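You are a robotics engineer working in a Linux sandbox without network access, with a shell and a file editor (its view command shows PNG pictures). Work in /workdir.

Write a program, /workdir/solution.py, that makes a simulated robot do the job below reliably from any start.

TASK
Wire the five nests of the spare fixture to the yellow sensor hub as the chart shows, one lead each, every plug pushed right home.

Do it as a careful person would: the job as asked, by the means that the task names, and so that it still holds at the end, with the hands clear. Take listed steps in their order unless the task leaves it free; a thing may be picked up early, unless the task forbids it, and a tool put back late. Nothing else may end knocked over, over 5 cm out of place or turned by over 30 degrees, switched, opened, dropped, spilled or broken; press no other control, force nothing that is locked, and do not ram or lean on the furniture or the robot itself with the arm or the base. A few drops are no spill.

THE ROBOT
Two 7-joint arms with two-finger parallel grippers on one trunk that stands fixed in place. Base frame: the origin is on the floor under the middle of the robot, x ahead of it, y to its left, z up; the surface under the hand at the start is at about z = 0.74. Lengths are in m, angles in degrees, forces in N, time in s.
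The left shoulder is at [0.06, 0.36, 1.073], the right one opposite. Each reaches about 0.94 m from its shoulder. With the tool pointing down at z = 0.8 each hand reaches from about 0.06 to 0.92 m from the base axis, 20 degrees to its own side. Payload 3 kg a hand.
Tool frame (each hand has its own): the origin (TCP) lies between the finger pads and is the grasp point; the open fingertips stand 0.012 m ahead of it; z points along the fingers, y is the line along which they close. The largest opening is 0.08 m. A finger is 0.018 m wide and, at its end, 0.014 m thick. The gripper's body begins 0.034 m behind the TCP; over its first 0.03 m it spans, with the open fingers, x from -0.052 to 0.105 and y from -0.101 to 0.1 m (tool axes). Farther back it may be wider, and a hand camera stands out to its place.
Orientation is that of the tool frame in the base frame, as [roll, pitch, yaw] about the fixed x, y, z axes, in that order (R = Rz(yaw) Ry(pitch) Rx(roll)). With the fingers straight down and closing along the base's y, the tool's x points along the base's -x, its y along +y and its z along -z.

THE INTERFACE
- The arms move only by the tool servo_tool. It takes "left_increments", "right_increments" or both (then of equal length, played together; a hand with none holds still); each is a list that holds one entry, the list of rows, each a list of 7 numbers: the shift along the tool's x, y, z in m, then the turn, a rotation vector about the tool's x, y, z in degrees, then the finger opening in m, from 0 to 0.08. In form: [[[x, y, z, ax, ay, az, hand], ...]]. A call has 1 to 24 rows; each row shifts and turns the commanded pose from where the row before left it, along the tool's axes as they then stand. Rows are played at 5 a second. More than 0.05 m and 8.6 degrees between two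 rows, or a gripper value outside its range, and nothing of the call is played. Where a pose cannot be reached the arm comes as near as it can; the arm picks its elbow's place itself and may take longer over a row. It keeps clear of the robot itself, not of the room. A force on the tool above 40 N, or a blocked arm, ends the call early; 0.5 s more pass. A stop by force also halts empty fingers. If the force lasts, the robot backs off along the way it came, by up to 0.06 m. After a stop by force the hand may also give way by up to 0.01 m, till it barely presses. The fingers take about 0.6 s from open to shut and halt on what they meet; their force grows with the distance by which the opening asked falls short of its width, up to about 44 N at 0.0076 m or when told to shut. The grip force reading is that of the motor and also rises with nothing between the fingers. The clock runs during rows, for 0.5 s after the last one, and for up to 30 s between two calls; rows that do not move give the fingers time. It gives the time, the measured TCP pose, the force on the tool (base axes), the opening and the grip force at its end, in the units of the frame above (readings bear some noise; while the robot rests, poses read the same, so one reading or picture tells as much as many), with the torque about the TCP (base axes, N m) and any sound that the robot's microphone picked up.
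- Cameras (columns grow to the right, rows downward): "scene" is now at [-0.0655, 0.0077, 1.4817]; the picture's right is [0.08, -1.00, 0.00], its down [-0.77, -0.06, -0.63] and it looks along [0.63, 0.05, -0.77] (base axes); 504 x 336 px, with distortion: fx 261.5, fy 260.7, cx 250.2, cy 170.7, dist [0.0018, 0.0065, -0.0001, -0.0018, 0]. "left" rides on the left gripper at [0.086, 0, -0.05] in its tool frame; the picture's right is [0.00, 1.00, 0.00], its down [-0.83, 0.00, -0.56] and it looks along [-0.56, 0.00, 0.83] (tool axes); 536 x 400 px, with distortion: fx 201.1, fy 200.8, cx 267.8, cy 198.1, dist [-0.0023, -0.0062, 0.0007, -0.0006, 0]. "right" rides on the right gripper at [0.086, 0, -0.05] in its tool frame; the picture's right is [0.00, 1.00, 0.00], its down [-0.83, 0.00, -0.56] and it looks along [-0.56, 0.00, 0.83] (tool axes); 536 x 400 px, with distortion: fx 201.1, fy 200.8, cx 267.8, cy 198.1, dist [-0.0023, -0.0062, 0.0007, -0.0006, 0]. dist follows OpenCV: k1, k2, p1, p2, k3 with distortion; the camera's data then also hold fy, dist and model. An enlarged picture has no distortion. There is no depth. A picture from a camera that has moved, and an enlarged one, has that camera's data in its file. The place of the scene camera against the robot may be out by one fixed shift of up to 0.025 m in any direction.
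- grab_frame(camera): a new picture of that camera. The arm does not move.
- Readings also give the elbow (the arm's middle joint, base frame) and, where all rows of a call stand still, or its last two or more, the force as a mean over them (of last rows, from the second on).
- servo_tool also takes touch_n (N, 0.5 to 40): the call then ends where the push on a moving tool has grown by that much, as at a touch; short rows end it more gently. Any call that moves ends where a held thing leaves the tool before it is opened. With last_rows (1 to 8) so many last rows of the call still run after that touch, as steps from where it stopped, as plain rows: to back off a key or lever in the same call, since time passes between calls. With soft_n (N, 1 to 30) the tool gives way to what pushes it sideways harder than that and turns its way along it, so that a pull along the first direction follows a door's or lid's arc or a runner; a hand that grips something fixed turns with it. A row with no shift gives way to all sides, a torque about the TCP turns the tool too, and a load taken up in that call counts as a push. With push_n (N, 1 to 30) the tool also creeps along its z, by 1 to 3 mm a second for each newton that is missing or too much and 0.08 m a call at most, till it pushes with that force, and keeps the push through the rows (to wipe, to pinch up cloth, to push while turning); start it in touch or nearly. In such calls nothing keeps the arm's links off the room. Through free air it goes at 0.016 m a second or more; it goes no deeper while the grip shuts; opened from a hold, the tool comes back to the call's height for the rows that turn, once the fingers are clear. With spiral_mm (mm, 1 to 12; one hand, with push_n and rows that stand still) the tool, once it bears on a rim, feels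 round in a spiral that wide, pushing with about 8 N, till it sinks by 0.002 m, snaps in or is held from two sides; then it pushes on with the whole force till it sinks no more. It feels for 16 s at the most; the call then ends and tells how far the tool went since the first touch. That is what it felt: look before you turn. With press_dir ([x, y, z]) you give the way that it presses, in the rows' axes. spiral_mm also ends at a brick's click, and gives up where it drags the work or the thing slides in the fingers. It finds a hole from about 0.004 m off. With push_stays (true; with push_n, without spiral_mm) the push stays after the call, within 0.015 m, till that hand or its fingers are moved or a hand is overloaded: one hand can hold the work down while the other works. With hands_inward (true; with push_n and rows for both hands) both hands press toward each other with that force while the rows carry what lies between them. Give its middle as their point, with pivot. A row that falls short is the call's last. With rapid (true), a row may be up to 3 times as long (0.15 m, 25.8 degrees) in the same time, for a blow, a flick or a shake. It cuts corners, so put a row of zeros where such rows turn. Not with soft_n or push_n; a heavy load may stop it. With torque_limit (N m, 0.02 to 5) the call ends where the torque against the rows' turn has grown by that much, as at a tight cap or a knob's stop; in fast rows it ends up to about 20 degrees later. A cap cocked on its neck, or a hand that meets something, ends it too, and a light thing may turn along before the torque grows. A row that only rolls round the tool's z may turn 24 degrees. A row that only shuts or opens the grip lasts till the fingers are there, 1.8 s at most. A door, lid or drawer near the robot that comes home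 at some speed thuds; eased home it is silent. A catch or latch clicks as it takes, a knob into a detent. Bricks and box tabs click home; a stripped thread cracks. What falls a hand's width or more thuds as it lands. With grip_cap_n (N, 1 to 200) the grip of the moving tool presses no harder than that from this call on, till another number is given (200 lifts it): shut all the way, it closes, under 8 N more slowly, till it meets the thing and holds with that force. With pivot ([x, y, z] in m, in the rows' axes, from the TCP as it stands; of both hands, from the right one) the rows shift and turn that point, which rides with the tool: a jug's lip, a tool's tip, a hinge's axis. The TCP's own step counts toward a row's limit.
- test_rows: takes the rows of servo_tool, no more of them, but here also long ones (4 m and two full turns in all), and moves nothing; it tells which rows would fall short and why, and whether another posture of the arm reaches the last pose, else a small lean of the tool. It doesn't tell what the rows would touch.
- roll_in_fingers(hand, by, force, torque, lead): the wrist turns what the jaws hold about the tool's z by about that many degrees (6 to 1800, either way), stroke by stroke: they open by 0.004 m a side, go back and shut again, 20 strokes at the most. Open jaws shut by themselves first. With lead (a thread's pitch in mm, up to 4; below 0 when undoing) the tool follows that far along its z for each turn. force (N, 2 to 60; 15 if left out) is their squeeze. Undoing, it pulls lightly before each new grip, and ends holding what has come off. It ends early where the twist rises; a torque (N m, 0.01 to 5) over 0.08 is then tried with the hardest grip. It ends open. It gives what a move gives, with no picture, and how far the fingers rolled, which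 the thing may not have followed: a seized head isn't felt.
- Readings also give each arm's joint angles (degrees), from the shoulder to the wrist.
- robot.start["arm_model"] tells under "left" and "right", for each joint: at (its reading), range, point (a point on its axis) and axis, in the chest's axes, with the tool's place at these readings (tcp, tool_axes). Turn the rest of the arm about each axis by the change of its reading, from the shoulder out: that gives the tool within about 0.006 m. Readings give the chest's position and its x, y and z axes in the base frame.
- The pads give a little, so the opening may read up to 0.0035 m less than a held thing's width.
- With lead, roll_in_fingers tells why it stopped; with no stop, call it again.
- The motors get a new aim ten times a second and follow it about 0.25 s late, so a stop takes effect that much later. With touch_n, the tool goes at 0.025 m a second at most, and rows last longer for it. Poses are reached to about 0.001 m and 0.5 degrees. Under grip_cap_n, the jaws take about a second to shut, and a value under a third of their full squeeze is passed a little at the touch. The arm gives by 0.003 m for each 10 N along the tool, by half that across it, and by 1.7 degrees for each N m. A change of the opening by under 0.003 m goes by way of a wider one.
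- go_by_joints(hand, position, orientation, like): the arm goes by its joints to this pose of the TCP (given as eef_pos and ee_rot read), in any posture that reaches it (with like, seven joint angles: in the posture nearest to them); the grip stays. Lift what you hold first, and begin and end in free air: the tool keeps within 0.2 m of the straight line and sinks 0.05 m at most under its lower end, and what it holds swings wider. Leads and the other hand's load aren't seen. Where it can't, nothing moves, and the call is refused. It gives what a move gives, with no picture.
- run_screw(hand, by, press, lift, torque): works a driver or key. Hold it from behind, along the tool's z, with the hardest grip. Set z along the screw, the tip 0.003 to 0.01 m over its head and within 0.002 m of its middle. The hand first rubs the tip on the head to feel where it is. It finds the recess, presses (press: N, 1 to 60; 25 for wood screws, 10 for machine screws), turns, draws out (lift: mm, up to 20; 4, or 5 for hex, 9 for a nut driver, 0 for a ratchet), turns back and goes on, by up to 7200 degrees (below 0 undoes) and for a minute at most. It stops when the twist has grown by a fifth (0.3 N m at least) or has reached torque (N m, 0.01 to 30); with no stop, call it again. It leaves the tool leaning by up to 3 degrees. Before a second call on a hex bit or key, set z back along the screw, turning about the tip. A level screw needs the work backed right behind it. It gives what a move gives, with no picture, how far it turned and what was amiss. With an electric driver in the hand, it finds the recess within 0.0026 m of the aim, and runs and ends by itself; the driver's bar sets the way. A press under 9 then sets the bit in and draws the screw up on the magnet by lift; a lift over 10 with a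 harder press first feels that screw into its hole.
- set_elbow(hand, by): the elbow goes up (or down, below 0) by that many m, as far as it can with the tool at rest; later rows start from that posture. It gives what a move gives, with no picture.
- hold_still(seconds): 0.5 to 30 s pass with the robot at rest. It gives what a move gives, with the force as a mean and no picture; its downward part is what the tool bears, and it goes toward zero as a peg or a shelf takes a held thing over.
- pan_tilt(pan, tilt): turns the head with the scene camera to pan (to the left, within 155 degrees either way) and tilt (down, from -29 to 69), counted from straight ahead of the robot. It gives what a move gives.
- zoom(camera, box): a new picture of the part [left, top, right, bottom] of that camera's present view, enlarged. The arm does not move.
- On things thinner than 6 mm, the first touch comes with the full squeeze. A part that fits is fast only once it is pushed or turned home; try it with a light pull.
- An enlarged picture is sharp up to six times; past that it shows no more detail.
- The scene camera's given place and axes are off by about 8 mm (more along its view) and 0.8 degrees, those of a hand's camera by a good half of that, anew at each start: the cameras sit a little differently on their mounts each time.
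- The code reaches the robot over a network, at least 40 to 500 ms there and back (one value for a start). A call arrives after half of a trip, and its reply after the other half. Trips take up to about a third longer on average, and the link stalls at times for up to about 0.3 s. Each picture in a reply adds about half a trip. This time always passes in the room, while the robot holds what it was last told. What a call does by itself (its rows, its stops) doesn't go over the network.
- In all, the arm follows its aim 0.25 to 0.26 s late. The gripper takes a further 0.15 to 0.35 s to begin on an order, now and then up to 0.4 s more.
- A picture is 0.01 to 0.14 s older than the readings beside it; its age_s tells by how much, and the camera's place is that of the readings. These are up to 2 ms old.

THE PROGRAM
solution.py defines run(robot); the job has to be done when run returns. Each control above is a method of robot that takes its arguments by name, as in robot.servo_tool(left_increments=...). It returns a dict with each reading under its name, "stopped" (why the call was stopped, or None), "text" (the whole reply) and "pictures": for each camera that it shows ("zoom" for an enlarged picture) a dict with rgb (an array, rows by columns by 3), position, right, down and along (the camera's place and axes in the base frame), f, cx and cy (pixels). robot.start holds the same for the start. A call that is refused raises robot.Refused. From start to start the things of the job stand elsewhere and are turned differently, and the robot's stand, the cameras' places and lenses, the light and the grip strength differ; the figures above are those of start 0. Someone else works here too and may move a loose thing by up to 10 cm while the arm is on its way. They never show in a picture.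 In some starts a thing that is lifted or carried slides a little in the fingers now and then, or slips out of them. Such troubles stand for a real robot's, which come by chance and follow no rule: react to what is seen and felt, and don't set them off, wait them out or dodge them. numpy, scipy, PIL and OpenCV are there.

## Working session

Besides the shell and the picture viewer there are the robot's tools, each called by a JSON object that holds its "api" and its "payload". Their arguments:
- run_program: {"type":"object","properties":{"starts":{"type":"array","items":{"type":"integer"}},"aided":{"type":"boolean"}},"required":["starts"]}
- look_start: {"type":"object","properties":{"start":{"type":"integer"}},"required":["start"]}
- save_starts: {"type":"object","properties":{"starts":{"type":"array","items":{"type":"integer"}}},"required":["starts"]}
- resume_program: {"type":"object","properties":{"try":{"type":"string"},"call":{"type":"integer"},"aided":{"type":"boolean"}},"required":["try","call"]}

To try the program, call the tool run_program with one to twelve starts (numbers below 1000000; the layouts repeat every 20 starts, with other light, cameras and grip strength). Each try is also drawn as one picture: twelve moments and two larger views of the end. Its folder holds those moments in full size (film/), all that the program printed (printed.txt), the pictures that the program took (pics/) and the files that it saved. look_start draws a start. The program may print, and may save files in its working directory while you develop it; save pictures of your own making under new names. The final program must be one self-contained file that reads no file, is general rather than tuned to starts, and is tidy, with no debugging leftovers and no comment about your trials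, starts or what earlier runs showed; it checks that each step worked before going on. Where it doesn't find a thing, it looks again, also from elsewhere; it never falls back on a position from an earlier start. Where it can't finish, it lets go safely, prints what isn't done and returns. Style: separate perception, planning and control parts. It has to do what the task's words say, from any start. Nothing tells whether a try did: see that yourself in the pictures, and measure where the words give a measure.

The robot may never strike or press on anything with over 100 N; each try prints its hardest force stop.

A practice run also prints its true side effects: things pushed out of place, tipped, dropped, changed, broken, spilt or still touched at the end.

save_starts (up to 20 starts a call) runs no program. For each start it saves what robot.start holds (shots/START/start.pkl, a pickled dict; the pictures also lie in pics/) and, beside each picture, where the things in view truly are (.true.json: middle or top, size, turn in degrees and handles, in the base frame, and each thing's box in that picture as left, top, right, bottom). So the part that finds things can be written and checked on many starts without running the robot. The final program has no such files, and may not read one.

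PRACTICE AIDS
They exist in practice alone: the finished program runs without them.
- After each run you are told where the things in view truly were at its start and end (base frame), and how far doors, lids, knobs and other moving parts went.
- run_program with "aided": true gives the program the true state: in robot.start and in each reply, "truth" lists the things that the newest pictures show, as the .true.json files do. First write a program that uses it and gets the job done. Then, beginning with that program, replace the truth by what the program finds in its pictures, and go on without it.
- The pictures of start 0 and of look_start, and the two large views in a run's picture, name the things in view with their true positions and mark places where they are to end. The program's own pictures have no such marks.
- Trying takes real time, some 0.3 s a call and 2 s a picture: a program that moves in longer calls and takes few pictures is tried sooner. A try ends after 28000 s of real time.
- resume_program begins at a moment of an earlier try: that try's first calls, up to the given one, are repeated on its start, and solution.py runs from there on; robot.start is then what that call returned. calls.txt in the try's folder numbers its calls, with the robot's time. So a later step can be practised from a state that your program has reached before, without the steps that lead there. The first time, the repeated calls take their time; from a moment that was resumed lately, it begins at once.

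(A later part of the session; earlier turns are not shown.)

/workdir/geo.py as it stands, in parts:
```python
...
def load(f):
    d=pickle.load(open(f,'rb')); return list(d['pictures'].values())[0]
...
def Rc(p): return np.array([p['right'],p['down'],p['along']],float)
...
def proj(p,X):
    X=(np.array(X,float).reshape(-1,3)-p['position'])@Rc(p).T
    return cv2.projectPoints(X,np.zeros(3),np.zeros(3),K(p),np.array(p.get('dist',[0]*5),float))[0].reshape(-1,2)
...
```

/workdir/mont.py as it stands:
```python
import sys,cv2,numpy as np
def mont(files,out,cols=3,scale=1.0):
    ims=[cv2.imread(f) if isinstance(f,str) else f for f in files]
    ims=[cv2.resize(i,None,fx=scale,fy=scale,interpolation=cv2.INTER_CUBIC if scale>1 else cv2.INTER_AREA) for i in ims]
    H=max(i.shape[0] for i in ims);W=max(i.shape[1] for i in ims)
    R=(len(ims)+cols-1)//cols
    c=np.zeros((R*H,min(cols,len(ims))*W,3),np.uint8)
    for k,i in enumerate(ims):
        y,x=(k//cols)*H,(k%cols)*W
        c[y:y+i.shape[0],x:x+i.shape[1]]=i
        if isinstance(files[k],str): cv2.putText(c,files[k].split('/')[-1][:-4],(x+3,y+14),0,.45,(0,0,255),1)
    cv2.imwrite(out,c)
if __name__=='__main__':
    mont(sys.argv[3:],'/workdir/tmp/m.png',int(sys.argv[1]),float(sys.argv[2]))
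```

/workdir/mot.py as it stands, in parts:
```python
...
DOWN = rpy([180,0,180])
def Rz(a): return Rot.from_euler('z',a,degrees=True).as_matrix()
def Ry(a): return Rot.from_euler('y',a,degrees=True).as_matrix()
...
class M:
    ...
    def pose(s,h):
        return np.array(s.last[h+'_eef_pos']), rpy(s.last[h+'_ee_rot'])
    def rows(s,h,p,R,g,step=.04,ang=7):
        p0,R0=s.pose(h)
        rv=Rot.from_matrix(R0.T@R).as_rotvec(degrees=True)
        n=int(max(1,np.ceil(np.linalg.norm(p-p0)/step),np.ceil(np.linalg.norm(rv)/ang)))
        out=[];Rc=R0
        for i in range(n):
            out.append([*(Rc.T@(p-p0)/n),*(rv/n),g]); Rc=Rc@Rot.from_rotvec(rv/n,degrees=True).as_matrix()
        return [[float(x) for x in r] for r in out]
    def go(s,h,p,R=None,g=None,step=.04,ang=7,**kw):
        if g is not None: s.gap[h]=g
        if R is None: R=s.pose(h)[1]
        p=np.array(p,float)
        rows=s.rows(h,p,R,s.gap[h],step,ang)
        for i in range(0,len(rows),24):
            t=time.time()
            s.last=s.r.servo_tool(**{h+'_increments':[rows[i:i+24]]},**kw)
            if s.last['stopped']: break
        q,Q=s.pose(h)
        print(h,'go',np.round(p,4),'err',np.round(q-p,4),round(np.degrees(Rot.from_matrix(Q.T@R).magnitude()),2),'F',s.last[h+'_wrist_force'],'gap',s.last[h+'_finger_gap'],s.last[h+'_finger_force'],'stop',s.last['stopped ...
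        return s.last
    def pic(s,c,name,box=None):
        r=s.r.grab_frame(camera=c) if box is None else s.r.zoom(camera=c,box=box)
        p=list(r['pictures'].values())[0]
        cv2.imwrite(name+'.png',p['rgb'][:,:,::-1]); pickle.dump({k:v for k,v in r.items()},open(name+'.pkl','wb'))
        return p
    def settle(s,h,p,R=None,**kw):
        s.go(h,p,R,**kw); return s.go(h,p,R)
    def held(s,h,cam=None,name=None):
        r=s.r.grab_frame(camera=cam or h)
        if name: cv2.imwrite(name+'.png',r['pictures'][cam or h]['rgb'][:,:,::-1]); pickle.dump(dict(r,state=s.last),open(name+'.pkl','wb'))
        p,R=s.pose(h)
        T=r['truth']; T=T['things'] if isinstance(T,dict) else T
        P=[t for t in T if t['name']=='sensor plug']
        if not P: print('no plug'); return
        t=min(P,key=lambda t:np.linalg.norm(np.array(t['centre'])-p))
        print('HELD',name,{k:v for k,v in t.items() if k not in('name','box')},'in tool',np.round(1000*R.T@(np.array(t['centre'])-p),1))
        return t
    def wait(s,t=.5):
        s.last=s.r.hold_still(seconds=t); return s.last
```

{"api": "run_program", "payload": {"starts": [0,4,8], "aided": true}}

```text
start 0: the program ran to its end; ended at 71 s after 45 calls; force stops 0; side effects: none; picture: runs/007_start0/film.png
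truly, at the start (base frame, m): sensor lead middle [0.559, 0.531, 0.743]; sensor plug middle [0.706, 0.467, 0.747], turned -119.0 degrees; sensor plug middle [0.636, 0.464, 0.747], turned -119.0 degrees; sensor lead middle [0.446, 0.417, 0.743]; sensor plug middle [0.604, 0.398, 0.747], turned -102.0 degrees; sensor plug middle [0.538, 0.376, 0.747], turned -102.0 degrees; sensor lead middle [0.497, 0.335, 0.743]; sensor plug middle [0.656, 0.313, 0.747], turned -103.0 degrees; sensor plug middle [0.589, 0.292, 0.747], turned -103.0 degrees; sensor lead middle [0.613, -0.274, 0.743]; sensor plug middle [0.727, -0.17, 0.747], turned -52.0 degrees; sensor plug middle [0.702, -0.235, 0.747], turned -52.0 degrees; sensor lead middle [0.488, -0.316, 0.743]; sensor plug middle [0.626, -0.396, 0.747], turned -126.0 degrees; sensor plug middle [0.556, -0.391, 0.747], turned -126.0 degrees
truly, at the end (base frame, m): sensor lead middle [0.559, 0.531, 0.743]; sensor plug middle [0.706, 0.467, 0.747], turned -119.0 degrees; sensor plug middle [0.636, 0.464, 0.747], turned -119.0 degrees; sensor lead middle [0.446, 0.417, 0.743]; sensor plug middle [0.604, 0.398, 0.747], turned -102.0 degrees; sensor plug middle [0.538, 0.376, 0.747], turned -102.0 degrees; sensor lead middle [0.497, 0.335, 0.743]; sensor plug middle [0.656, 0.313, 0.747], turned -103.0 degrees; sensor plug middle [0.589, 0.292, 0.747], turned -103.0 degrees; sensor lead middle [0.613, -0.274, 0.743]; sensor plug middle [0.727, -0.17, 0.747], turned -52.0 degrees; sensor plug middle [0.702, -0.235, 0.747], turned -52.0 degrees; sensor lead middle [0.488, -0.316, 0.743]; sensor plug middle [0.626, -0.396, 0.747], turned -126.0 degrees; sensor plug middle [0.556, -0.391, 0.747], turned -126.0 degrees
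left go [0.45 0.5  1.1 ] err [0.     0.0004 0.    ] 0.1 F [-0.5, -0.1, -1.4] gap 0.0802 0.0 stop None t 1.8 []
right go [ 0.45 -0.5   1.1 ] err [-0.0006  0.0003 -0.0016] 0.22 F [-0.3, 0.1, -0.6] gap 0.0803 0.0 stop None t 4.2 []
hub [0.40642613 0.0091934  0.765     ]
left go [0.4818 0.0092 0.9204] err [ 0.0009 -0.0004 -0.0021] 0.35 F [-0.3, 0.2, 0.2] gap 0.0802 0.2 stop None t 8.9 []
left go [0.4652 0.0413 0.902 ] err [-0.0027 -0.0002  0.0016] 0.2 F [-0.8, -0.5, 0.9] gap 0.0802 0.1 stop None t 13.1 []
left go [0.4936 0.0716 0.8954] err [ 0.0018 -0.0001  0.0013] 0.1 F [0.0, -0.7, 0.3] gap 0.0802 0.0 stop None t 18.6 []
left go [0.4865 0.0092 0.9127] err [-0.0012 -0.0009 -0.0013] 0.18 F [-0.4, -0.3, -0.1] gap 0.0802 0.2 stop None t 22.7 []
left go [0.45 0.5  1.05] err [-0.0014 -0.0024  0.002 ] 0.65 F [-0.4, 0.1, 0.6] gap 0.0802 0.0 stop None t 28.4 []
left go [0.62 0.33 1.  ] err [-0.0007  0.0048  0.0024] 0.31 F [0.2, -0.3, -0.2] gap 0.0802 0.1 stop None t 31.1 []
left go [0.72 0.36 0.93] err [ 0.0031 -0.0014 -0.0011] 0.22 F [0.1, 0.6, 0.3] gap 0.0802 0.1 stop None t 34.5 []
left go [0.45 0.5  1.05] err [ 0.0019 -0.0005 -0.0005] 0.2 F [0.0, 0.8, 0.1] gap 0.0802 0.0 stop None t 38.9 []
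right go [0.4818 0.0092 0.9204] err [ 0.0012 -0.0033  0.0005] 0.37 F [-0.3, 0.0, 0.9] gap 0.0803 0.2 stop None t 43.0 []
right go [ 0.4652 -0.023   0.902 ] err [-0.0011  0.0003  0.0013] 0.28 F [1.0, -0.7, 0.0] gap 0.0803 0.1 stop None t 47.2 []
right go [ 0.4936 -0.0532  0.8954] err [ 0.001   0.0015 -0.0004] 0.19 F [-0.1, -0.4, -0.2] gap 0.0803 0.0 stop None t 53.5 []
right go [0.4865 0.0092 0.9127] err [-0.0005  0.0007  0.    ] 0.36 F [0.1, -0.1, -0.7] gap 0.0803 0.1 stop None t 57.6 []
right go [ 0.45 -0.5   1.05] err [ 0.0036 -0.0029 -0.001 ] 0.54 F [0.6, 0.2, 0.2] gap 0.0803 0.1 stop None t 62.8 []
right go [ 0.62 -0.33  1.  ] err [-0.0025  0.0034 -0.0042] 0.23 F [0.6, -0.2, -0.3] gap 0.0803 0.1 stop None t 64.9 []
right go [ 0.72 -0.36  0.93] err [0.0004 0.0007 0.0039] 0.34 F [-0.2, -0.7, -0.6] gap 0.0803 0.1 stop None t 67.7 []
right go [ 0.45 -0.5   1.05] err [-0.0008  0.0009 -0.0044] 0.4 F [0.6, 0.2, 0.6] gap 0.0803 0.1 stop None t 71.4 []

start 4: the program ran to its end; ended at 67 s after 45 calls; force stops 0; side effects: none; picture: runs/007_start4/film.png
truly, at the start (base frame, m): sensor lead middle [0.593, 0.394, 0.745]; sensor plug middle [0.756, 0.384, 0.747], turned -98.0 degrees; sensor plug middle [0.682, 0.358, 0.747], turned -97.0 degrees; sensor lead middle [0.623, 0.327, 0.745]; sensor plug middle [0.777, 0.287, 0.747], turned -104.0 degrees; sensor plug middle [0.709, 0.275, 0.747], turned -108.0 degrees; sensor lead middle [0.573, 0.271, 0.743]; sensor plug middle [0.709, 0.186, 0.747], turned -128.0 degrees; sensor plug middle [0.64, 0.195, 0.747], turned -128.0 degrees; sensor lead middle [0.653, -0.281, 0.777]; sensor plug middle [0.779, -0.278, 0.747], turned -75.0 degrees; sensor plug middle [0.724, -0.329, 0.747], turned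 -75.0 degrees; sensor lead middle [0.478, -0.408, 0.743]; sensor plug middle [0.632, -0.452, 0.747], turned -111.0 degrees; sensor plug middle [0.563, -0.464, 0.747], turned -111.0 degrees
truly, at the end (base frame, m): sensor lead middle [0.593, 0.394, 0.745]; sensor plug middle [0.756, 0.384, 0.747], turned -98.0 degrees; sensor plug middle [0.682, 0.358, 0.747], turned -97.0 degrees; sensor lead middle [0.623, 0.327, 0.745]; sensor plug middle [0.777, 0.287, 0.747], turned -104.0 degrees; sensor plug middle [0.709, 0.275, 0.747], turned -108.0 degrees; sensor lead middle [0.573, 0.271, 0.743]; sensor plug middle [0.709, 0.186, 0.747], turned -128.0 degrees; sensor plug middle [0.64, 0.195, 0.747], turned -128.0 degrees; sensor lead middle [0.653, -0.281, 0.777]; sensor plug middle [0.779, -0.278, 0.747], turned -75.0 degrees; sensor plug middle [0.724, -0.329, 0.747], turned -75.0 degrees; sensor lead middle [0.478, -0.408, 0.743]; sensor plug middle [0.632, -0.452, 0.747], turned -111.0 degrees; sensor plug middle [0.563, -0.464, 0.747], turned -111.0 degrees
left go [0.45 0.5  1.1 ] err [ 0.0036  0.0036 -0.0017] 0.14 F [0.3, 0.5, -0.2] gap 0.0799 0.1 stop None t 2.0 []
right go [ 0.45 -0.5   1.1 ] err [ 0.0038 -0.0021 -0.0019] 0.0 F [1.3, 1.0, -0.4] gap 0.08 0.0 stop None t 4.5 []
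hub [ 0.44243223 -0.06860325  0.765     ]
left go [ 0.5179 -0.0686  0.9204] err [-0.0013 -0.0037  0.0026] 0.22 F [-0.4, -0.2, 0.8] gap 0.0799 0.1 stop None t 9.6 []
left go [ 0.5012 -0.0365  0.902 ] err [-0.0019 -0.0022 -0.0003] 0.49 F [-1.0, 1.0, 0.0] gap 0.0799 0.0 stop None t 13.7 []
left go [ 0.5296 -0.0062  0.8954] err [-0.0003  0.0007 -0.0007] 0.41 F [0.7, -0.6, -1.1] gap 0.0799 0.1 stop None t 19.1 []
left go [ 0.5225 -0.0686  0.9127] err [0.0017 0.0003 0.0004] 0.1 F [-0.2, 0.3, -0.3] gap 0.0799 0.0 stop None t 23.2 []
left go [0.45 0.5  1.05] err [-0.0038 -0.0013  0.0006] 0.32 F [0.1, -0.1, -0.6] gap 0.0799 0.0 stop None t 28.5 []
left go [0.62 0.33 1.  ] err [ 0.0058  0.0027 -0.0006] 0.28 F [0.7, -0.2, -0.1] gap 0.0799 0.0 stop None t 30.5 []
left go [0.72 0.36 0.93] err [-0.0004 -0.002   0.0003] 0.36 F [0.1, 0.8, 1.4] gap 0.0799 0.2 stop None t 32.9 []
left go [0.45 0.5  1.05] err [-0.002  -0.0004  0.0006] 0.64 F [-0.3, 0.6, 0.0] gap 0.0799 0.1 stop None t 36.5 []
right go [ 0.5179 -0.0686  0.9204] err [-0.005   0.0046  0.0049] 0.22 F [1.1, -1.1, 0.2] gap 0.08 0.0 stop None t 39.6 []
right go [ 0.5012 -0.1007  0.902 ] err [ 0.0018 -0.0023 -0.0023] 0.41 F [0.4, -0.9, -0.1] gap 0.08 0.0 stop None t 44.5 []
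right go [ 0.5296 -0.131   0.8954] err [-0.0019  0.0002 -0.0001] 0.34 F [-0.1, -0.3, 0.3] gap 0.08 0.1 stop None t 50.0 []
right go [ 0.5225 -0.0686  0.9127] err [-0.0006  0.0025  0.001 ] 0.31 F [-0.2, -0.7, 0.3] gap 0.08 0.0 stop None t 54.0 []
right go [ 0.45 -0.5   1.05] err [ 0.0014 -0.0037  0.0011] 0.22 F [-0.3, 0.3, 0.1] gap 0.08 0.2 stop None t 58.7 []
right go [ 0.62 -0.33  1.  ] err [-0.0001  0.0033 -0.0057] 0.64 F [0.8, -0.2, 0.3] gap 0.08 0.1 stop None t 60.7 []
right go [ 0.72 -0.36  0.93] err [ 0.0012 -0.002   0.0052] 0.15 F [0.2, -0.6, -0.1] gap 0.08 0.1 stop None t 63.2 []
right go [ 0.45 -0.5   1.05] err [-0.0013 -0.0003 -0.0005] 0.17 F [0.6, -0.7, 0.6] gap 0.08 0.0 stop None t 66.9 []

start 8: the program ran to its end; ended at 68 s after 45 calls; force stops 0; side effects: none; picture: runs/007_start8/film.png
truly, at the start (base frame, m): sensor lead middle [0.436, 0.404, 0.745]; sensor plug middle [0.595, 0.421, 0.747], turned -90.0 degrees; sensor plug middle [0.535, 0.384, 0.747], turned -88.0 degrees; sensor lead middle [0.597, 0.403, 0.746]; sensor plug middle [0.746, 0.439, 0.747], turned -73.0 degrees; sensor plug middle [0.699, 0.386, 0.747], turned -73.0 degrees; sensor lead middle [0.497, 0.357, 0.743]; sensor plug middle [0.653, 0.323, 0.747], turned -108.0 degrees; sensor plug middle [0.585, 0.307, 0.747], turned -108.0 degrees; sensor lead middle [0.596, -0.187, 0.766]; sensor plug middle [0.716, -0.282, 0.747], turned -129.0 degrees; sensor plug middle [0.646, -0.272, 0.747], turned -129.0 degrees; sensor lead middle [0.428, -0.324, 0.743]; sensor plug middle [0.588, -0.325, 0.747], turned -96.0 degrees; sensor plug middle [0.525, -0.355, 0.747], turned -96.0 degrees
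truly, at the end (base frame, m): sensor lead middle [0.436, 0.404, 0.745]; sensor plug middle [0.595, 0.421, 0.747], turned -90.0 degrees; sensor plug middle [0.535, 0.384, 0.747], turned -88.0 degrees; sensor lead middle [0.597, 0.403, 0.746]; sensor plug middle [0.746, 0.439, 0.747], turned -73.0 degrees; sensor plug middle [0.699, 0.386, 0.747], turned -73.0 degrees; sensor lead middle [0.497, 0.357, 0.743]; sensor plug middle [0.653, 0.323, 0.747], turned -108.0 degrees; sensor plug middle [0.585, 0.307, 0.747], turned -108.0 degrees; sensor lead middle [0.596, -0.187, 0.766]; sensor plug middle [0.716, -0.282, 0.747], turned -129.0 degrees; sensor plug middle [0.646, -0.272, 0.747], turned -129.0 degrees; sensor lead middle [0.428, -0.324, 0.743]; sensor plug middle [0.588, -0.325, 0.747], turned -96.0 degrees; sensor plug middle [0.525, -0.355, 0.747], turned -96.0 degrees
left go [0.45 0.5  1.1 ] err [ 0.0006 -0.004   0.0036] 0.0 F [0.0, -0.2, 0.2] gap 0.0801 0.0 stop None t 2.5 []
right go [ 0.45 -0.5   1.1 ] err [-0.0006  0.001   0.0001] 0.14 F [1.0, 0.3, 0.4] gap 0.08 0.0 stop None t 5.3 []
hub [0.47070166 0.04177648 0.765     ]
left go [0.5461 0.0418 0.9204] err [ 0.0026  0.0041 -0.0019] 0.1 F [-0.3, -0.1, 0.9] gap 0.0801 0.1 stop None t 10.4 []
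left go [0.5295 0.0739 0.902 ] err [-0.0026  0.0006 -0.0008] 0.28 F [0.6, -0.1, -0.4] gap 0.0801 0.1 stop None t 15.3 []
left go [0.5579 0.1042 0.8954] err [ 0.0001 -0.0009 -0.0005] 0.31 F [-0.1, -0.6, 0.4] gap 0.0801 0.0 stop None t 20.7 []
left go [0.5507 0.0418 0.9127] err [ 0.0003 -0.0011 -0.0005] 0.27 F [0.5, -0.1, -0.3] gap 0.0801 0.2 stop None t 24.9 []
left go [0.45 0.5  1.05] err [0.0004 0.0029 0.001 ] 0.28 F [0.6, -0.3, 0.2] gap 0.0801 0.0 stop None t 29.7 []
left go [0.62 0.33 1.  ] err [ 0.001   0.0013 -0.0016] 0.11 F [-0.4, -0.3, 1.4] gap 0.0801 0.1 stop None t 31.7 []
left go [0.72 0.36 0.93] err [0.0008 0.0024 0.0013] 0.19 F [-0.2, 0.0, 1.0] gap 0.0801 0.1 stop None t 34.2 []
left go [0.45 0.5  1.05] err [-0.0002 -0.0036  0.0029] 0.28 F [-1.4, 0.6, -0.3] gap 0.0801 0.1 stop None t 37.8 []
right go [0.5461 0.0418 0.9204] err [-0.0036 -0.002   0.0006] 0.22 F [-0.6, -0.3, -0.5] gap 0.08 0.0 stop None t 41.4 []
right go [0.5295 0.0096 0.902 ] err [ 0.0039 -0.0007 -0.0007] 0.5 F [0.9, -0.9, 1.3] gap 0.08 0.0 stop None t 45.4 []
right go [ 0.5579 -0.0206  0.8954] err [-0.0002 -0.0003 -0.0004] 0.26 F [0.6, 0.0, -0.5] gap 0.08 0.0 stop None t 50.8 []
right go [0.5507 0.0418 0.9127] err [ 0.0009 -0.001  -0.0004] 0.42 F [-0.2, 0.2, 0.4] gap 0.08 0.0 stop None t 54.9 []
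right go [ 0.45 -0.5   1.05] err [-0.0005  0.0063 -0.0009] 0.45 F [-0.2, 0.1, 0.2] gap 0.08 0.2 stop None t 60.2 []
right go [ 0.62 -0.33  1.  ] err [-0.0018 -0.0031  0.001 ] 0.6 F [-0.2, 1.0, 0.9] gap 0.08 0.0 stop None t 62.1 []
right go [ 0.72 -0.36  0.93] err [ 0.0027 -0.0029 -0.0006] 0.34 F [-0.1, 0.2, -0.4] gap 0.08 0.0 stop None t 64.8 []
right go [ 0.45 -0.5   1.05] err [-0.0025  0.0007  0.0027] 0.3 F [1.0, -0.4, 0.9] gap 0.08 0.0 stop None t 68.4 []
```

```bash
cd /workdir; sed -i "s/        print(h,'go'/        log(h,'go'/; s/        print('HELD'/        log('HELD'/" mot.py; sed -i "3a def log(*a):\n    with open('log.txt','a') as f: print(*a,file=f)" mot.py; cd runs/007_start8; python3 ../../mont.py 4 0.9 right0.png right1.png right2.png right3.png leftL0.png leftL1.png rightL0.png rightL1.png s1.png ../007_start4/right0.png ../007_start4/rightL0.png ../007_start4/leftL0.png
```

```text
(no output)
```

View /workdir/tmp/m.png

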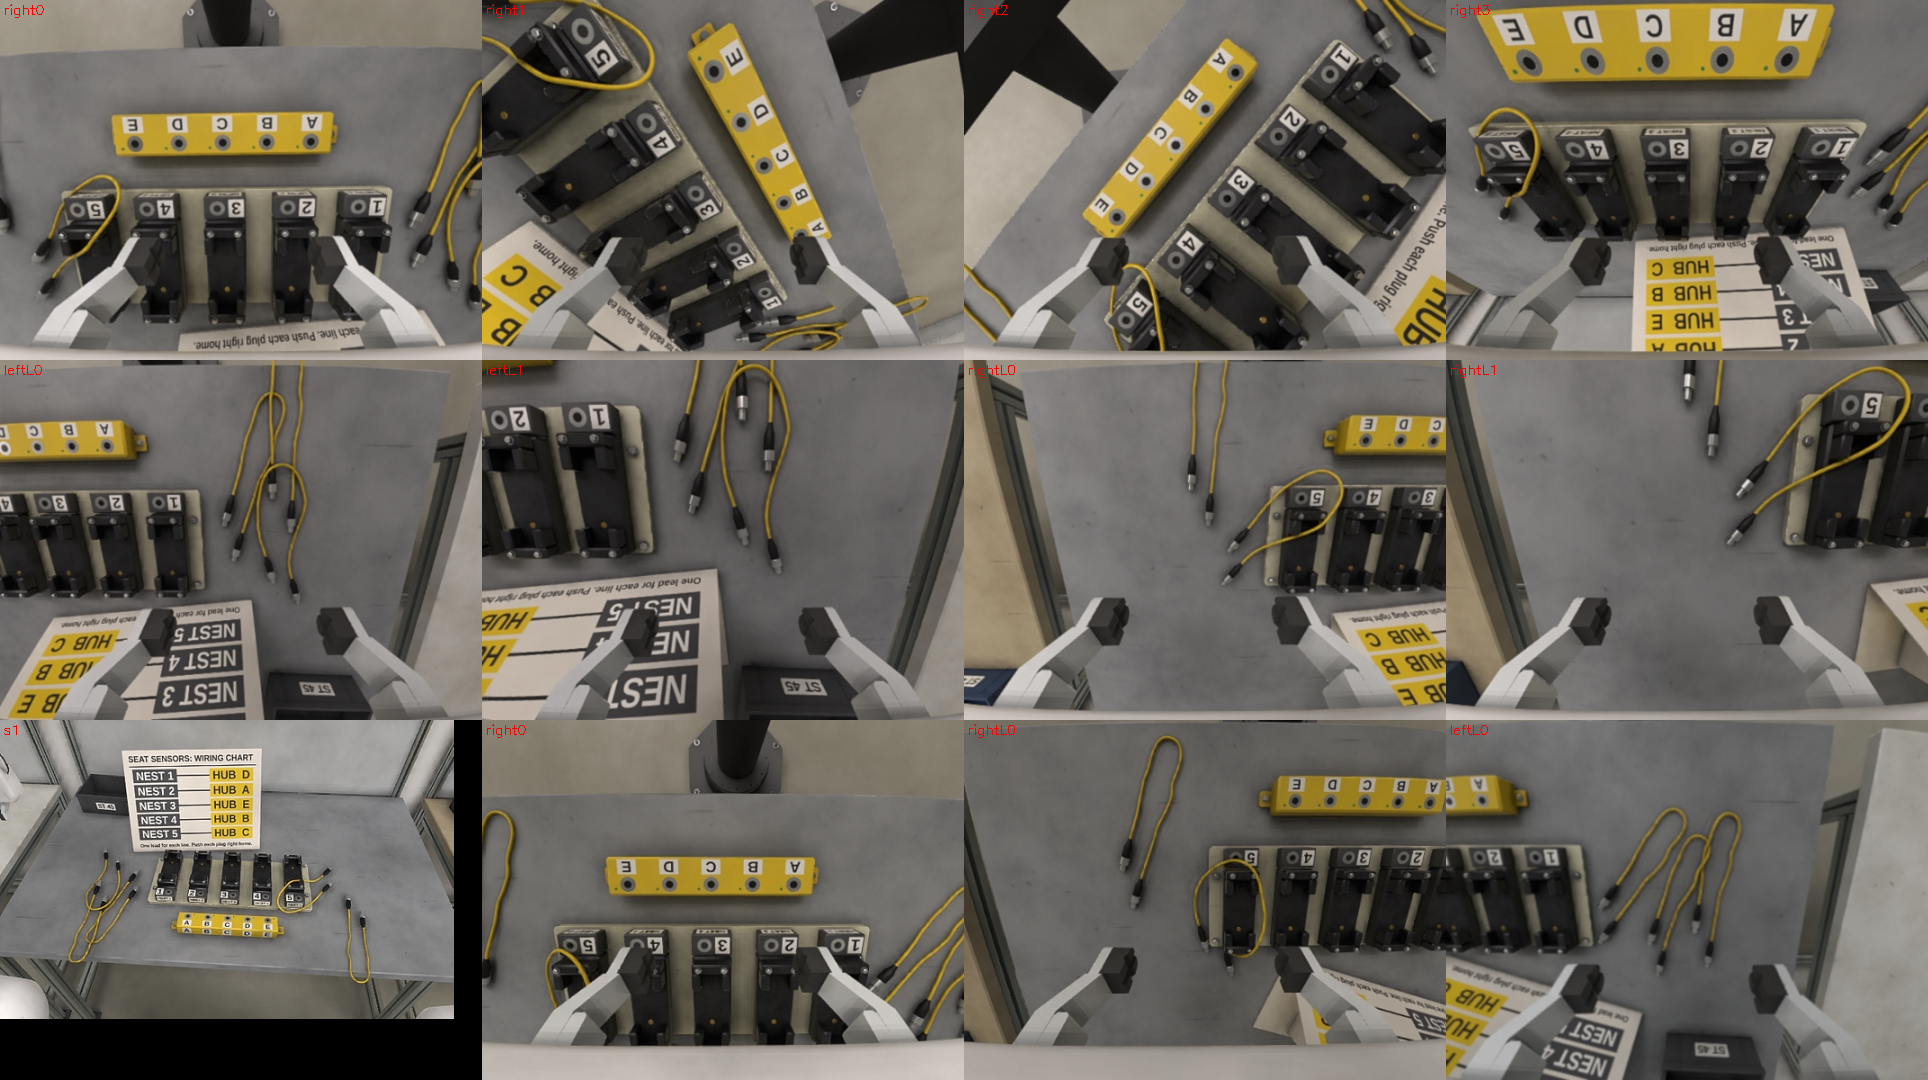

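```bash
cd /workdir; cat > t_sock.py <<'EOF'
from geo import *
from mot import *
from scipy.optimize import least_squares
from scipy.ndimage import map_coordinates, maximum_filter
import sys
def rect(p,z,x0,x1,y0,y1,res):
    xs=np.arange(x0,x1,res);ys=np.arange(y0,y1,res)
    X,Y=np.meshgrid(xs,ys,indexing='ij')
    P=np.c_[X.ravel(),Y.ravel(),np.full(X.size,z)]
    uv=proj(p,P).reshape(*X.shape,2).astype(np.float32)
    return cv2.remap(p['rgb'],uv[...,0],uv[...,1],cv2.INTER_CUBIC).astype(np.float32)
def find(p,c,z=.777):
    res=.001
    x0,y0=c[0]-.15,c[1]-.3
    im=rect(p,z,x0,c[0]+.15,y0,c[1]+.3,res)
    g=np.log(im[...,2]+12)
    gs=cv2.GaussianBlur(g,(0,0),.8)
    n=16;S=[]
    for k in range(n):
        a=2*np.pi*k/n
        f=lambda r:cv2.warpAffine(gs,np.float32([[1,0,-r*np.cos(a)],[0,1,-r*np.sin(a)]]),gs.shape[::-1])
        ring=f(7.5)
        S.append(np.minimum(ring-f(2.5),(ring-f(12))*2))
    S=np.sort(np.array(S),0)[4:9].mean(0)
    pk=np.argwhere((S==maximum_filter(S,9))&(S>.15))
    return [(np.array([x0+i*res,y0+j*res,z]),S[i,j]) for i,j in pk]
def refine(p,c):
    c=c.copy()
    A=np.linspace(0,2*np.pi,48,endpoint=False);r=np.arange(.002,.0135,.00025)
    g=p['rgb'][...,2].astype(float)
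    D=np.c_[np.cos(A),np.sin(A),0*A]
    for it in range(3):
        uv=proj(p,(c+D[:,None]*r[None,:,None]).reshape(-1,3))
        v=map_coordinates(g,uv[:,::-1].T,order=3,prefilter=False,mode='nearest').reshape(len(A),-1)
        dv=np.gradient(v,axis=1)
        E=[]
        for R0,s in((.005,1),(.010,-1)):
            w=np.maximum(s*dv,0)**2*np.exp(-((r-R0)/.002)**2)
            E.append((w*r).sum(1)/(w.sum(1)+1e-9))
        f=lambda q:np.r_[E[0]-q[2]-D[:,:2]@q[:2],E[1]-q[3]-D[:,:2]@q[:2]]*1000
        o=least_squares(f,[0,0,.005,.01],loss='soft_l1',f_scale=.15,x_scale=.001)
        c[:2]+=o.x[:2]
    return c,o.x[2:],np.median(abs(o.fun))
if __name__=='__main__':
  for st,hub in ((0,[.406,.009]),(4,[.442,-.069]),(8,[.471,.042])):
    for h in('left','right'):
        obs=[];pts=[];views=[]
        for k in range(4):
            p=load(f'runs/007_start{st}/{h}{k}.pkl');views.append(p)
            for c,s in find(p,np.array(hub)+[.06,0]):
                c2,rr,e=refine(p,c)
                if e>.25 or s<.2: continue
                j=[i for i,q in enumerate(pts) if np.linalg.norm(q-c2)<.025]
                if not j: pts.append(c2);j=[len(pts)-1]
                obs.append((k,j[0],proj(p,c2)[0],rr,e,s))
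        cnt=np.bincount([o[1] for o in obs]);obs=[o for o in obs if cnt[o[1]]>1]
        def fix(p,q):
            R=Rc(p);p=dict(p);p['position']=p['position']+R.T@q[:3]
            p['right'],p['down'],p['along']=Rot.from_rotvec(q[3:6]).as_matrix()@R;return p
        def f(q):
            V=[fix(p,q) for p in views];P=q[6:].reshape(-1,3)
            return np.r_[np.concatenate([proj(V[o[0]],P[o[1]])[0]-o[2] for o in obs]),q[:3]*20,q[3:6]*10,(P-pts).ravel()*.1]
        o=least_squares(f,np.r_[np.zeros(6),np.ravel(pts)],loss='soft_l1',f_scale=.3,x_scale=.001)
        P=o.x[6:].reshape(-1,3)[cnt>1];P=P[np.lexsort((P[:,1],P[:,0]>hub[0]+.065))]
        cov=np.linalg.inv(o.jac.T@o.jac)*.15**2
        print(st,h,len(obs),'rms px',np.sqrt(np.mean(o.fun[:2*len(obs)]**2)).round(3),'cam',(o.x[:3]*1000).round(1),np.degrees(o.x[3:6]).round(2),'sd',(np.sqrt(np.diag(cov))[:9]*1000).round(2),'r',np.median([b[3] for b in obs],0).round(4))
        print((P.T*1000).round(1))
EOF
python3 t_sock.py
```

```text
0 left 40 rms px 0.084 cam [ 2.3 -3.7  1.8] [ 0.05 -0.33  0.66] sd [0.21 0.19 0.17 0.68 0.9  0.74 0.12 0.34 0.42] r [0.0047 0.0101]
[[ 434.   433.8  433.7  433.6  433.5  518.7  518.7  518.6  518.4  518.1]
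 [ -87.9  -33.9   20.1   74.   127.9 -175.2  -82.6   10.2  103.2  196. ]
 [ 774.2  774.2  774.3  774.2  774.5  774.5  774.3  774.3  774.4  774.8]]
0 right 39 rms px 0.041 cam [ 4.2 -0.3  0.1] [ 0.03 -0.28 -0.07] sd [0.21 0.2  0.18 0.7  0.92 0.76 0.13 0.14 0.4 ] r [0.0047 0.01  ]
[[ 433.9  433.9  433.8  433.8  433.7  519.   518.9  518.9  518.8  518.7]
 [ -88.1  -34.1   19.9   74.1  128.2 -176.1  -83.1   10.   103.2  196.5]
 [ 774.3  774.2  774.2  774.1  774.2  774.2  774.1  774.2  774.1  774. ]]
4 left 40 rms px 0.074 cam [ 5.5 -2.3  2.8] [-0.1  -0.21  0.22] sd [0.21 0.19 0.16 0.63 0.93 0.69 0.13 0.37 0.42] r [0.0046 0.0102]
[[ 483.2  483.1  483.   482.9  482.9  568.1  568.2  568.1  568.   568. ]
 [-188.7 -134.6  -80.5  -26.4   27.7 -276.5 -183.7  -90.5    2.8   96.1]
 [ 774.5  774.3  774.1  773.9  773.9  774.7  774.3  774.1  773.8  773.5]]
4 right 38 rms px 2.23 cam [-1.6  5.  -2.6] [-0.06 -0.53 -0.04] sd [0.24 0.22 0.17 0.79 1.01 0.78 0.13 0.11 0.57] r [0.0047 0.0098]
[[ 482.4  482.4  482.3  482.5  482.5  567.   567.2  567.3  567.5  567.8]
 [-188.7 -134.8  -80.9  -26.8   27.3 -276.4 -183.8  -90.9    2.3   95.7]
 [ 774.7  774.3  774.6  774.1  773.9  774.7  774.5  774.3  773.9  773.4]]
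8 left 39 rms px 0.099 cam [-2.9 -5.7 -0.4] [ 0.11 -0.34 -0.38] sd [0.24 0.19 0.17 0.65 1.04 0.82 0.12 0.11 0.4 ] r [0.0047 0.01  ]
[[ 482.8  482.7  482.8  482.8  482.9  567.6  567.5  567.6  567.5  567.6]
 [ -87.3  -32.9   21.    74.8  128.6 -175.6  -82.2   10.8  103.6  196.2]
 [ 774.3  774.9  775.   775.   775.1  774.   774.4  774.6  774.8  775. ]]
8 right 39 rms px 0.052 cam [ 3.7 -0.1  1.1] [ 0.56  0.25 -0.42] sd [0.17 0.19 0.16 0.71 0.75 0.74 0.11 0.19 0.38] r [0.0047 0.01  ]
[[ 482.3  482.2  482.1  482.   481.9  567.4  567.3  567.3  567.2  567.2]
 [ -87.4  -33.4   20.7   74.8  129.1 -175.2  -82.3   10.8  104.1  197.8]
 [ 774.7  774.6  774.4  774.4  774.3  774.6  774.4  774.2  774.   773.7]]
```

```bash
cd /workdir; cat > body.py <<'EOF'
def run(robot):
    m=M(robot); h='right'; m.gap[h]=0
    m.go(h,[0.45,-0.2,0.93],Rz(180)@DOWN)
    m.go(h,[0.45,-0.2,0.93],Rz(90)@DOWN)
    m.go(h,[0.45,-0.2,0.93],DOWN)
    R=Ry(-52)@DOWN
    S=np.array([0.4339,-0.0881,0.7742])
    m.settle(h,S+[0,0,.07],R); m.wait()
    t=m.held(h,name='e0')
    m.pic('scene','e0s',[200,100,400,230])
    p=m.pose(h)[0]; off=np.array(t['centre'])-p
    off=R@[-.0007,0,.0103]
    q=S-off+[0,0,.028+.003]
    m.settle(h,q,R); m.wait()
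    m.held(h,name='e1')
    for k in range(18):
        m.go(h,q-[0,0,.001*(k+1)],R)
        r=m.wait()
        log(k,m.pose(h)[0],r['right_wrist_force'],r['right_ft_torque'],[l for l in r['text'].split('\n') if 'sound' in l or 'hear' in l])
        if k%3==2: m.held(h,name=f'e{k+2}')
        if abs(r['right_wrist_force'][2])>25: break
    m.pic('scene','e30s',[200,100,400,230])
    m.go(h,m.pose(h)[0],R,g=.03)
    m.go(h,m.pose(h)[0]-.05*R[:,2],R)
    m.held(h,name='e31')
    m.go(h,[0.35,-0.3,.95],DOWN)
    m.pic('scene','e32s',[200,100,400,230])
EOF
cat mot.py body.py > solution.py; tail -3 runs/006_start0/calls.txt
```

```text
20 35.5 s servo_tool
21 35.5 s grab_frame
22 35.7 s zoom
```

{"api": "resume_program", "payload": {"try": "runs/006_start0", "call": 20, "aided": true}}

```text
start 0: the program ran to its end; ended at 95 s after 60 calls; force stops 0; side effects: none; picture: runs/008_start0/film.png
truly, at the start (base frame, m): sensor lead middle [0.559, 0.531, 0.743]; sensor plug middle [0.706, 0.467, 0.747], turned -119.0 degrees; sensor plug middle [0.636, 0.464, 0.747], turned -119.0 degrees; sensor lead middle [0.446, 0.417, 0.743]; sensor plug middle [0.604, 0.398, 0.747], turned -102.0 degrees; sensor plug middle [0.538, 0.376, 0.747], turned -102.0 degrees; sensor lead middle [0.497, 0.335, 0.743]; sensor plug middle [0.656, 0.313, 0.747], turned -103.0 degrees; sensor plug middle [0.589, 0.292, 0.747], turned -103.0 degrees; sensor lead middle [0.613, -0.274, 0.743]; sensor plug middle [0.727, -0.17, 0.747], turned -52.0 degrees; sensor plug middle [0.702, -0.235, 0.747], turned -52.0 degrees; sensor lead middle [0.488, -0.316, 0.743]; sensor plug middle [0.626, -0.396, 0.747], turned -126.0 degrees; sensor plug middle [0.556, -0.391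, 0.747], turned -126.0 degrees
truly, at the end (base frame, m): sensor lead middle [0.559, 0.531, 0.743]; sensor plug middle [0.706, 0.467, 0.747], turned -119.0 degrees; sensor plug middle [0.636, 0.464, 0.747], turned -119.0 degrees; sensor lead middle [0.446, 0.417, 0.743]; sensor plug middle [0.604, 0.398, 0.747], turned -102.0 degrees; sensor plug middle [0.538, 0.376, 0.747], turned -102.0 degrees; sensor lead middle [0.497, 0.335, 0.743]; sensor plug middle [0.656, 0.313, 0.747], turned -103.0 degrees; sensor plug middle [0.589, 0.292, 0.747], turned -103.0 degrees; sensor lead middle [0.613, -0.274, 0.743]; sensor plug middle [0.727, -0.17, 0.747], turned -52.0 degrees; sensor plug middle [0.702, -0.235, 0.747], turned -52.0 degrees; sensor lead middle [0.501, -0.139, 0.792]; sensor plug middle [0.433, -0.088, 0.79], turned 87.0 degrees; sensor plug middle [0.492, -0.287, 0.748], turned -178.0 degrees
```

```bash
cd /workdir/runs/008_start0; grep -vE "^right go" log.txt | cut -c1-200; python3 ../../mont.py 4 0.9 e0.png e0s.png e1.png e10.png e16.png e30s.png e31.png e32s.png
```

```text
HELD e0 {'centre': [0.443, -0.088, 0.838], 'size': [0.015, 0.015, 0.056], 'yaw': 88.0, 'tilt': 1, 'foot_top_z': [0.81, 0.866]} in tool [-0.9  0.2 10.4]
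HELD e1 {'centre': [0.434, -0.087, 0.805], 'size': [0.015, 0.015, 0.056], 'yaw': 89.0, 'tilt': 1, 'foot_top_z': [0.777, 0.833]} in tool [-0.9 -0.2 10.4]
0 [ 0.4256 -0.089   0.8098] [-0.2, 0.6, -0.6] [0.02, 0.03, -0.01] []
1 [ 0.4245 -0.0878  0.8088] [-0.2, 0.1, 0.8] [0.0, -0.04, -0.01] []
2 [ 0.4257 -0.089   0.8086] [0.6, 0.3, 0.3] [-0.01, -0.02, -0.01] []
HELD e4 {'centre': [0.434, -0.089, 0.803], 'size': [0.015, 0.015, 0.056], 'yaw': 89.0, 'tilt': 0, 'foot_top_z': [0.775, 0.831]} in tool [-0.7 -0.  10. ]
3 [ 0.4254 -0.0878  0.8068] [-0.2, 0.8, 0.4] [0.0, -0.02, -0.01] []
4 [ 0.4254 -0.0879  0.8068] [0.2, 0.1, 0.7] [-0.01, 0.01, 0.0] []
5 [ 0.4247 -0.0878  0.8049] [1.6, 1.0, 2.2] [0.02, -0.06, 0.0] []
HELD e7 {'centre': [0.433, -0.088, 0.799], 'size': [0.015, 0.015, 0.056], 'yaw': 88.0, 'tilt': 1, 'foot_top_z': [0.771, 0.828]} in tool [-0.5 -0.2 10.2]
6 [ 0.4247 -0.088   0.8042] [1.0, 1.8, 2.4] [0.09, -0.06, 0.02] []
7 [ 0.4249 -0.0877  0.8036] [-3.9, 1.1, 3.7] [0.06, 0.12, 0.0] []
8 [ 0.4249 -0.088   0.8018] [-4.9, 4.5, 4.6] [0.14, 0.07, 0.03] []
HELD e10 {'centre': [0.433, -0.088, 0.796], 'size': [0.015, 0.015, 0.056], 'yaw': 89.0, 'tilt': 1, 'foot_top_z': [0.768, 0.824]} in tool [-0.4 -0.  10. ]
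9 [ 0.4249 -0.0878  0.801 ] [-4.1, 4.7, 7.1] [0.15, 0.1, 0.04] []
10 [ 0.426  -0.0881  0.8005] [-4.0, 4.6, 6.8] [0.14, 0.06, 0.06] []
11 [ 0.4257 -0.0881  0.7997] [-1.6, 6.1, 10.7] [0.19, -0.08, 0.05] []
HELD e13 {'centre': [0.434, -0.088, 0.794], 'size': [0.015, 0.015, 0.056], 'yaw': 88.0, 'tilt': 2, 'foot_top_z': [0.766, 0.823]} in tool [-0.5  0.1 10.1]
12 [ 0.4259 -0.0881  0.7973] [-0.9, 7.1, 10.0] [0.17, -0.04, 0.08] []
13 [ 0.4258 -0.0879  0.7972] [1.5, 7.5, 6.6] [0.21, -0.12, 0.04] []
14 [ 0.4259 -0.0882  0.7964] [2.1, 8.6, 9.2] [0.23, -0.17, 0.06] []
HELD e16 {'centre': [0.434, -0.088, 0.791], 'size': [0.015, 0.015, 0.056], 'yaw': 88.0, 'tilt': 3, 'foot_top_z': [0.763, 0.82]} in tool [-0.8  0.1  9.7]
15 [ 0.425  -0.0878  0.7954] [3.9, 7.9, 8.9] [0.16, -0.17, 0.07] []
16 [ 0.4252 -0.0879  0.7954] [-0.5, 6.1, 12.8] [0.18, -0.15, 0.07] []
17 [ 0.4248 -0.088   0.7952] [1.6, 6.7, 16.5] [0.19, -0.26, 0.07] []
HELD e19 {'centre': [0.433, -0.088, 0.79], 'size': [0.015, 0.015, 0.056], 'yaw': 87.0, 'tilt': 1, 'foot_top_z': [0.762, 0.818]} in tool [-0.9  0.   9.7]
HELD e31 {'centre': [0.433, -0.088, 0.79], 'size': [0.015, 0.015, 0.056], 'yaw': 87.0, 'tilt': 1, 'foot_top_z': [0.762, 0.818]} in tool [-4.8 -0.2 55. ]
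```

View /workdir/tmp/m.png

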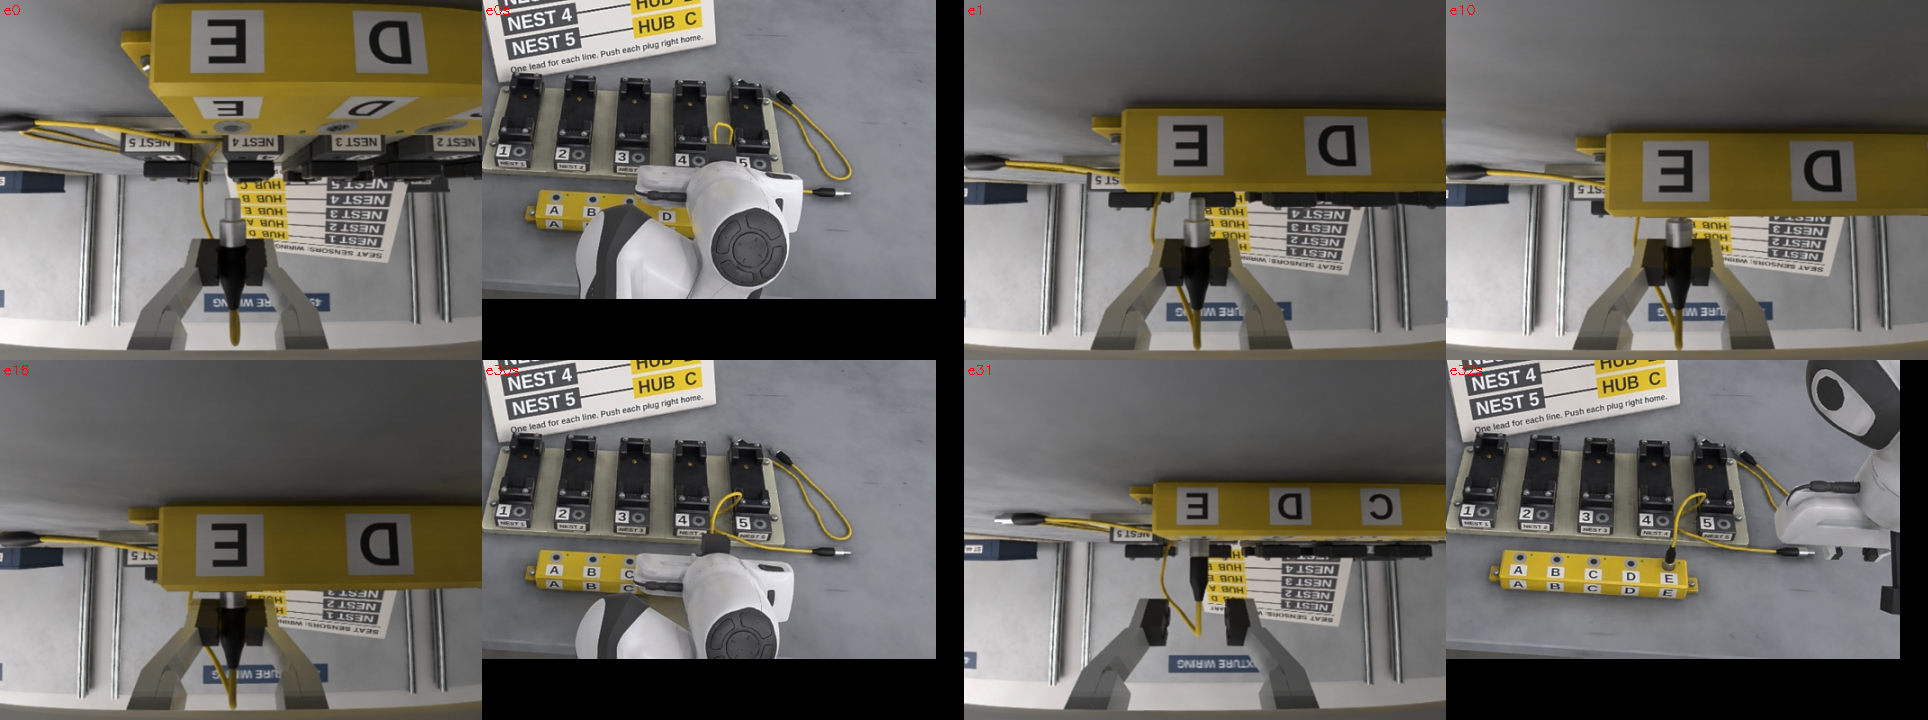

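```bash
cd /workdir; python3 - <<'EOF'
s=open('mot.py').read()
s=s.replace("s.n=0","s.n=0; s.cmd={h:s.pose(h) for h in s.gap}")
s=s.replace("p0,R0=s.pose(h)\n        rv","p0,R0=s.cmd[h]\n        rv")
s=s.replace("if R is None: R=s.pose(h)[1]","if R is None: R=s.cmd[h][1]")
s=s.replace("        q,Q=s.pose(h)\n","        s.cmd[h]=(p,R); s.odd()\n        if s.last['stopped']: s.wait(); s.cmd[h]=s.pose(h)\n        q,Q=s.pose(h)\n")
s+='''    def odd(s):
        for l in s.last['text'].split('\\n'):
            if not l.startswith(('time_s','left_','right_','chest','head','left joints','right joints')): log('  TEXT',l)
    def plugs(s,cam,box=None,name=None):
        r=s.r.grab_frame(camera=cam) if box is None else s.r.zoom(camera=cam,box=box)
        p=list(r['pictures'].values())[0]
        if name: cv2.imwrite(name+'.png',p['rgb'][:,:,::-1]); pickle.dump(dict(r,state={k:v for k,v in s.last.items() if k!='pictures'}),open(name+'.pkl','wb'))
        T=r['truth']; T=T['things'] if isinstance(T,dict) else T
        return [t for t in T if t['name']=='sensor plug']
'''
open('mot.py','w').write(s)
EOF
cat > body.py <<'EOF'
def run(robot):
    m=M(robot); h='right'
    m.go('left',[0.45,0.35,1.05],DOWN)
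    c=np.array([0.626,-0.396,0.747]); yaw=-36
    a=Rz(yaw)@[1,0,0]
    R=Rz(yaw)@DOWN
    p=c-a*0.006
    m.go(h,p+[0,0,.03],R,g=0.03); m.wait()
    m.go(h,[p[0],p[1],.753],R); m.wait()
    m.go(h,[p[0],p[1],.753],R,g=0.0)
    m.go(h,p+[-.03,0,.15],R,step=.02)
    m.go(h,[0.55,-0.36,1.15],R,step=.02)
    m.plugs('scene',name='f0')
    m.go(h,[0.55,-0.30,1.36],R,step=.02)
    m.plugs('scene',name='f1')
    m.go(h,[0.50,-0.12,1.38],Rz(-60)@DOWN,step=.02)
    for k in range(14):
        P=[t for t in m.plugs('scene',name=f'g{k}') if .76<t['centre'][2]<1.2]
        log(m.last['time_s'],[(t['centre'],t['yaw'],t['tilt']) for t in P])
        m.wait(.5 if k<8 else 1.7)
    m.go('left',[0.45,0.15,1.0],Rz(-90)@Ry(-56)@DOWN)
    m.wait()
    log(m.plugs('left',name='f2'))
EOF
cat mot.py body.py > solution.py
```

```text
(no output)
```

{"api": "run_program", "payload": {"starts": [0], "aided": true}}

```text
start 0: the program ran to its end; ended at 50 s after 44 calls; force stops 1, the hardest at 40 N; side effects: sw lead a is still touched; picture: runs/009_start0/film.png
truly, at the start (base frame, m): sensor lead middle [0.559, 0.531, 0.743]; sensor plug middle [0.706, 0.467, 0.747], turned -119.0 degrees; sensor plug middle [0.636, 0.464, 0.747], turned -119.0 degrees; sensor lead middle [0.446, 0.417, 0.743]; sensor plug middle [0.604, 0.398, 0.747], turned -102.0 degrees; sensor plug middle [0.538, 0.376, 0.747], turned -102.0 degrees; sensor lead middle [0.497, 0.335, 0.743]; sensor plug middle [0.656, 0.313, 0.747], turned -103.0 degrees; sensor plug middle [0.589, 0.292, 0.747], turned -103.0 degrees; sensor lead middle [0.613, -0.274, 0.743]; sensor plug middle [0.727, -0.17, 0.747], turned -52.0 degrees; sensor plug middle [0.702, -0.235, 0.747], turned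 -52.0 degrees; sensor lead middle [0.488, -0.316, 0.743]; sensor plug middle [0.626, -0.396, 0.747], turned -126.0 degrees; sensor plug middle [0.556, -0.391, 0.747], turned -126.0 degrees
truly, at the end (base frame, m): sensor lead middle [0.559, 0.531, 0.743]; sensor plug middle [0.706, 0.467, 0.747], turned -119.0 degrees; sensor plug middle [0.636, 0.464, 0.747], turned -119.0 degrees; sensor lead middle [0.446, 0.417, 0.743]; sensor plug middle [0.604, 0.398, 0.747], turned -102.0 degrees; sensor plug middle [0.538, 0.376, 0.747], turned -102.0 degrees; sensor lead middle [0.497, 0.335, 0.743]; sensor plug middle [0.589, 0.292, 0.747], turned -103.0 degrees; sensor lead middle [0.613, -0.274, 0.743]; sensor plug middle [0.727, -0.17, 0.747], turned -52.0 degrees; sensor plug middle [0.702, -0.235, 0.747], turned -52.0 degrees; sensor lead middle [0.48, -0.06, 1.189]; sensor plug middle [0.508, -0.124, 1.376], turned -150.0 degrees; sensor plug middle [0.467, -0.062, 0.955], turned 30.0 degrees; wiring chart middle [0.862, 0.099, 0.873], turned -71.0 degrees
```

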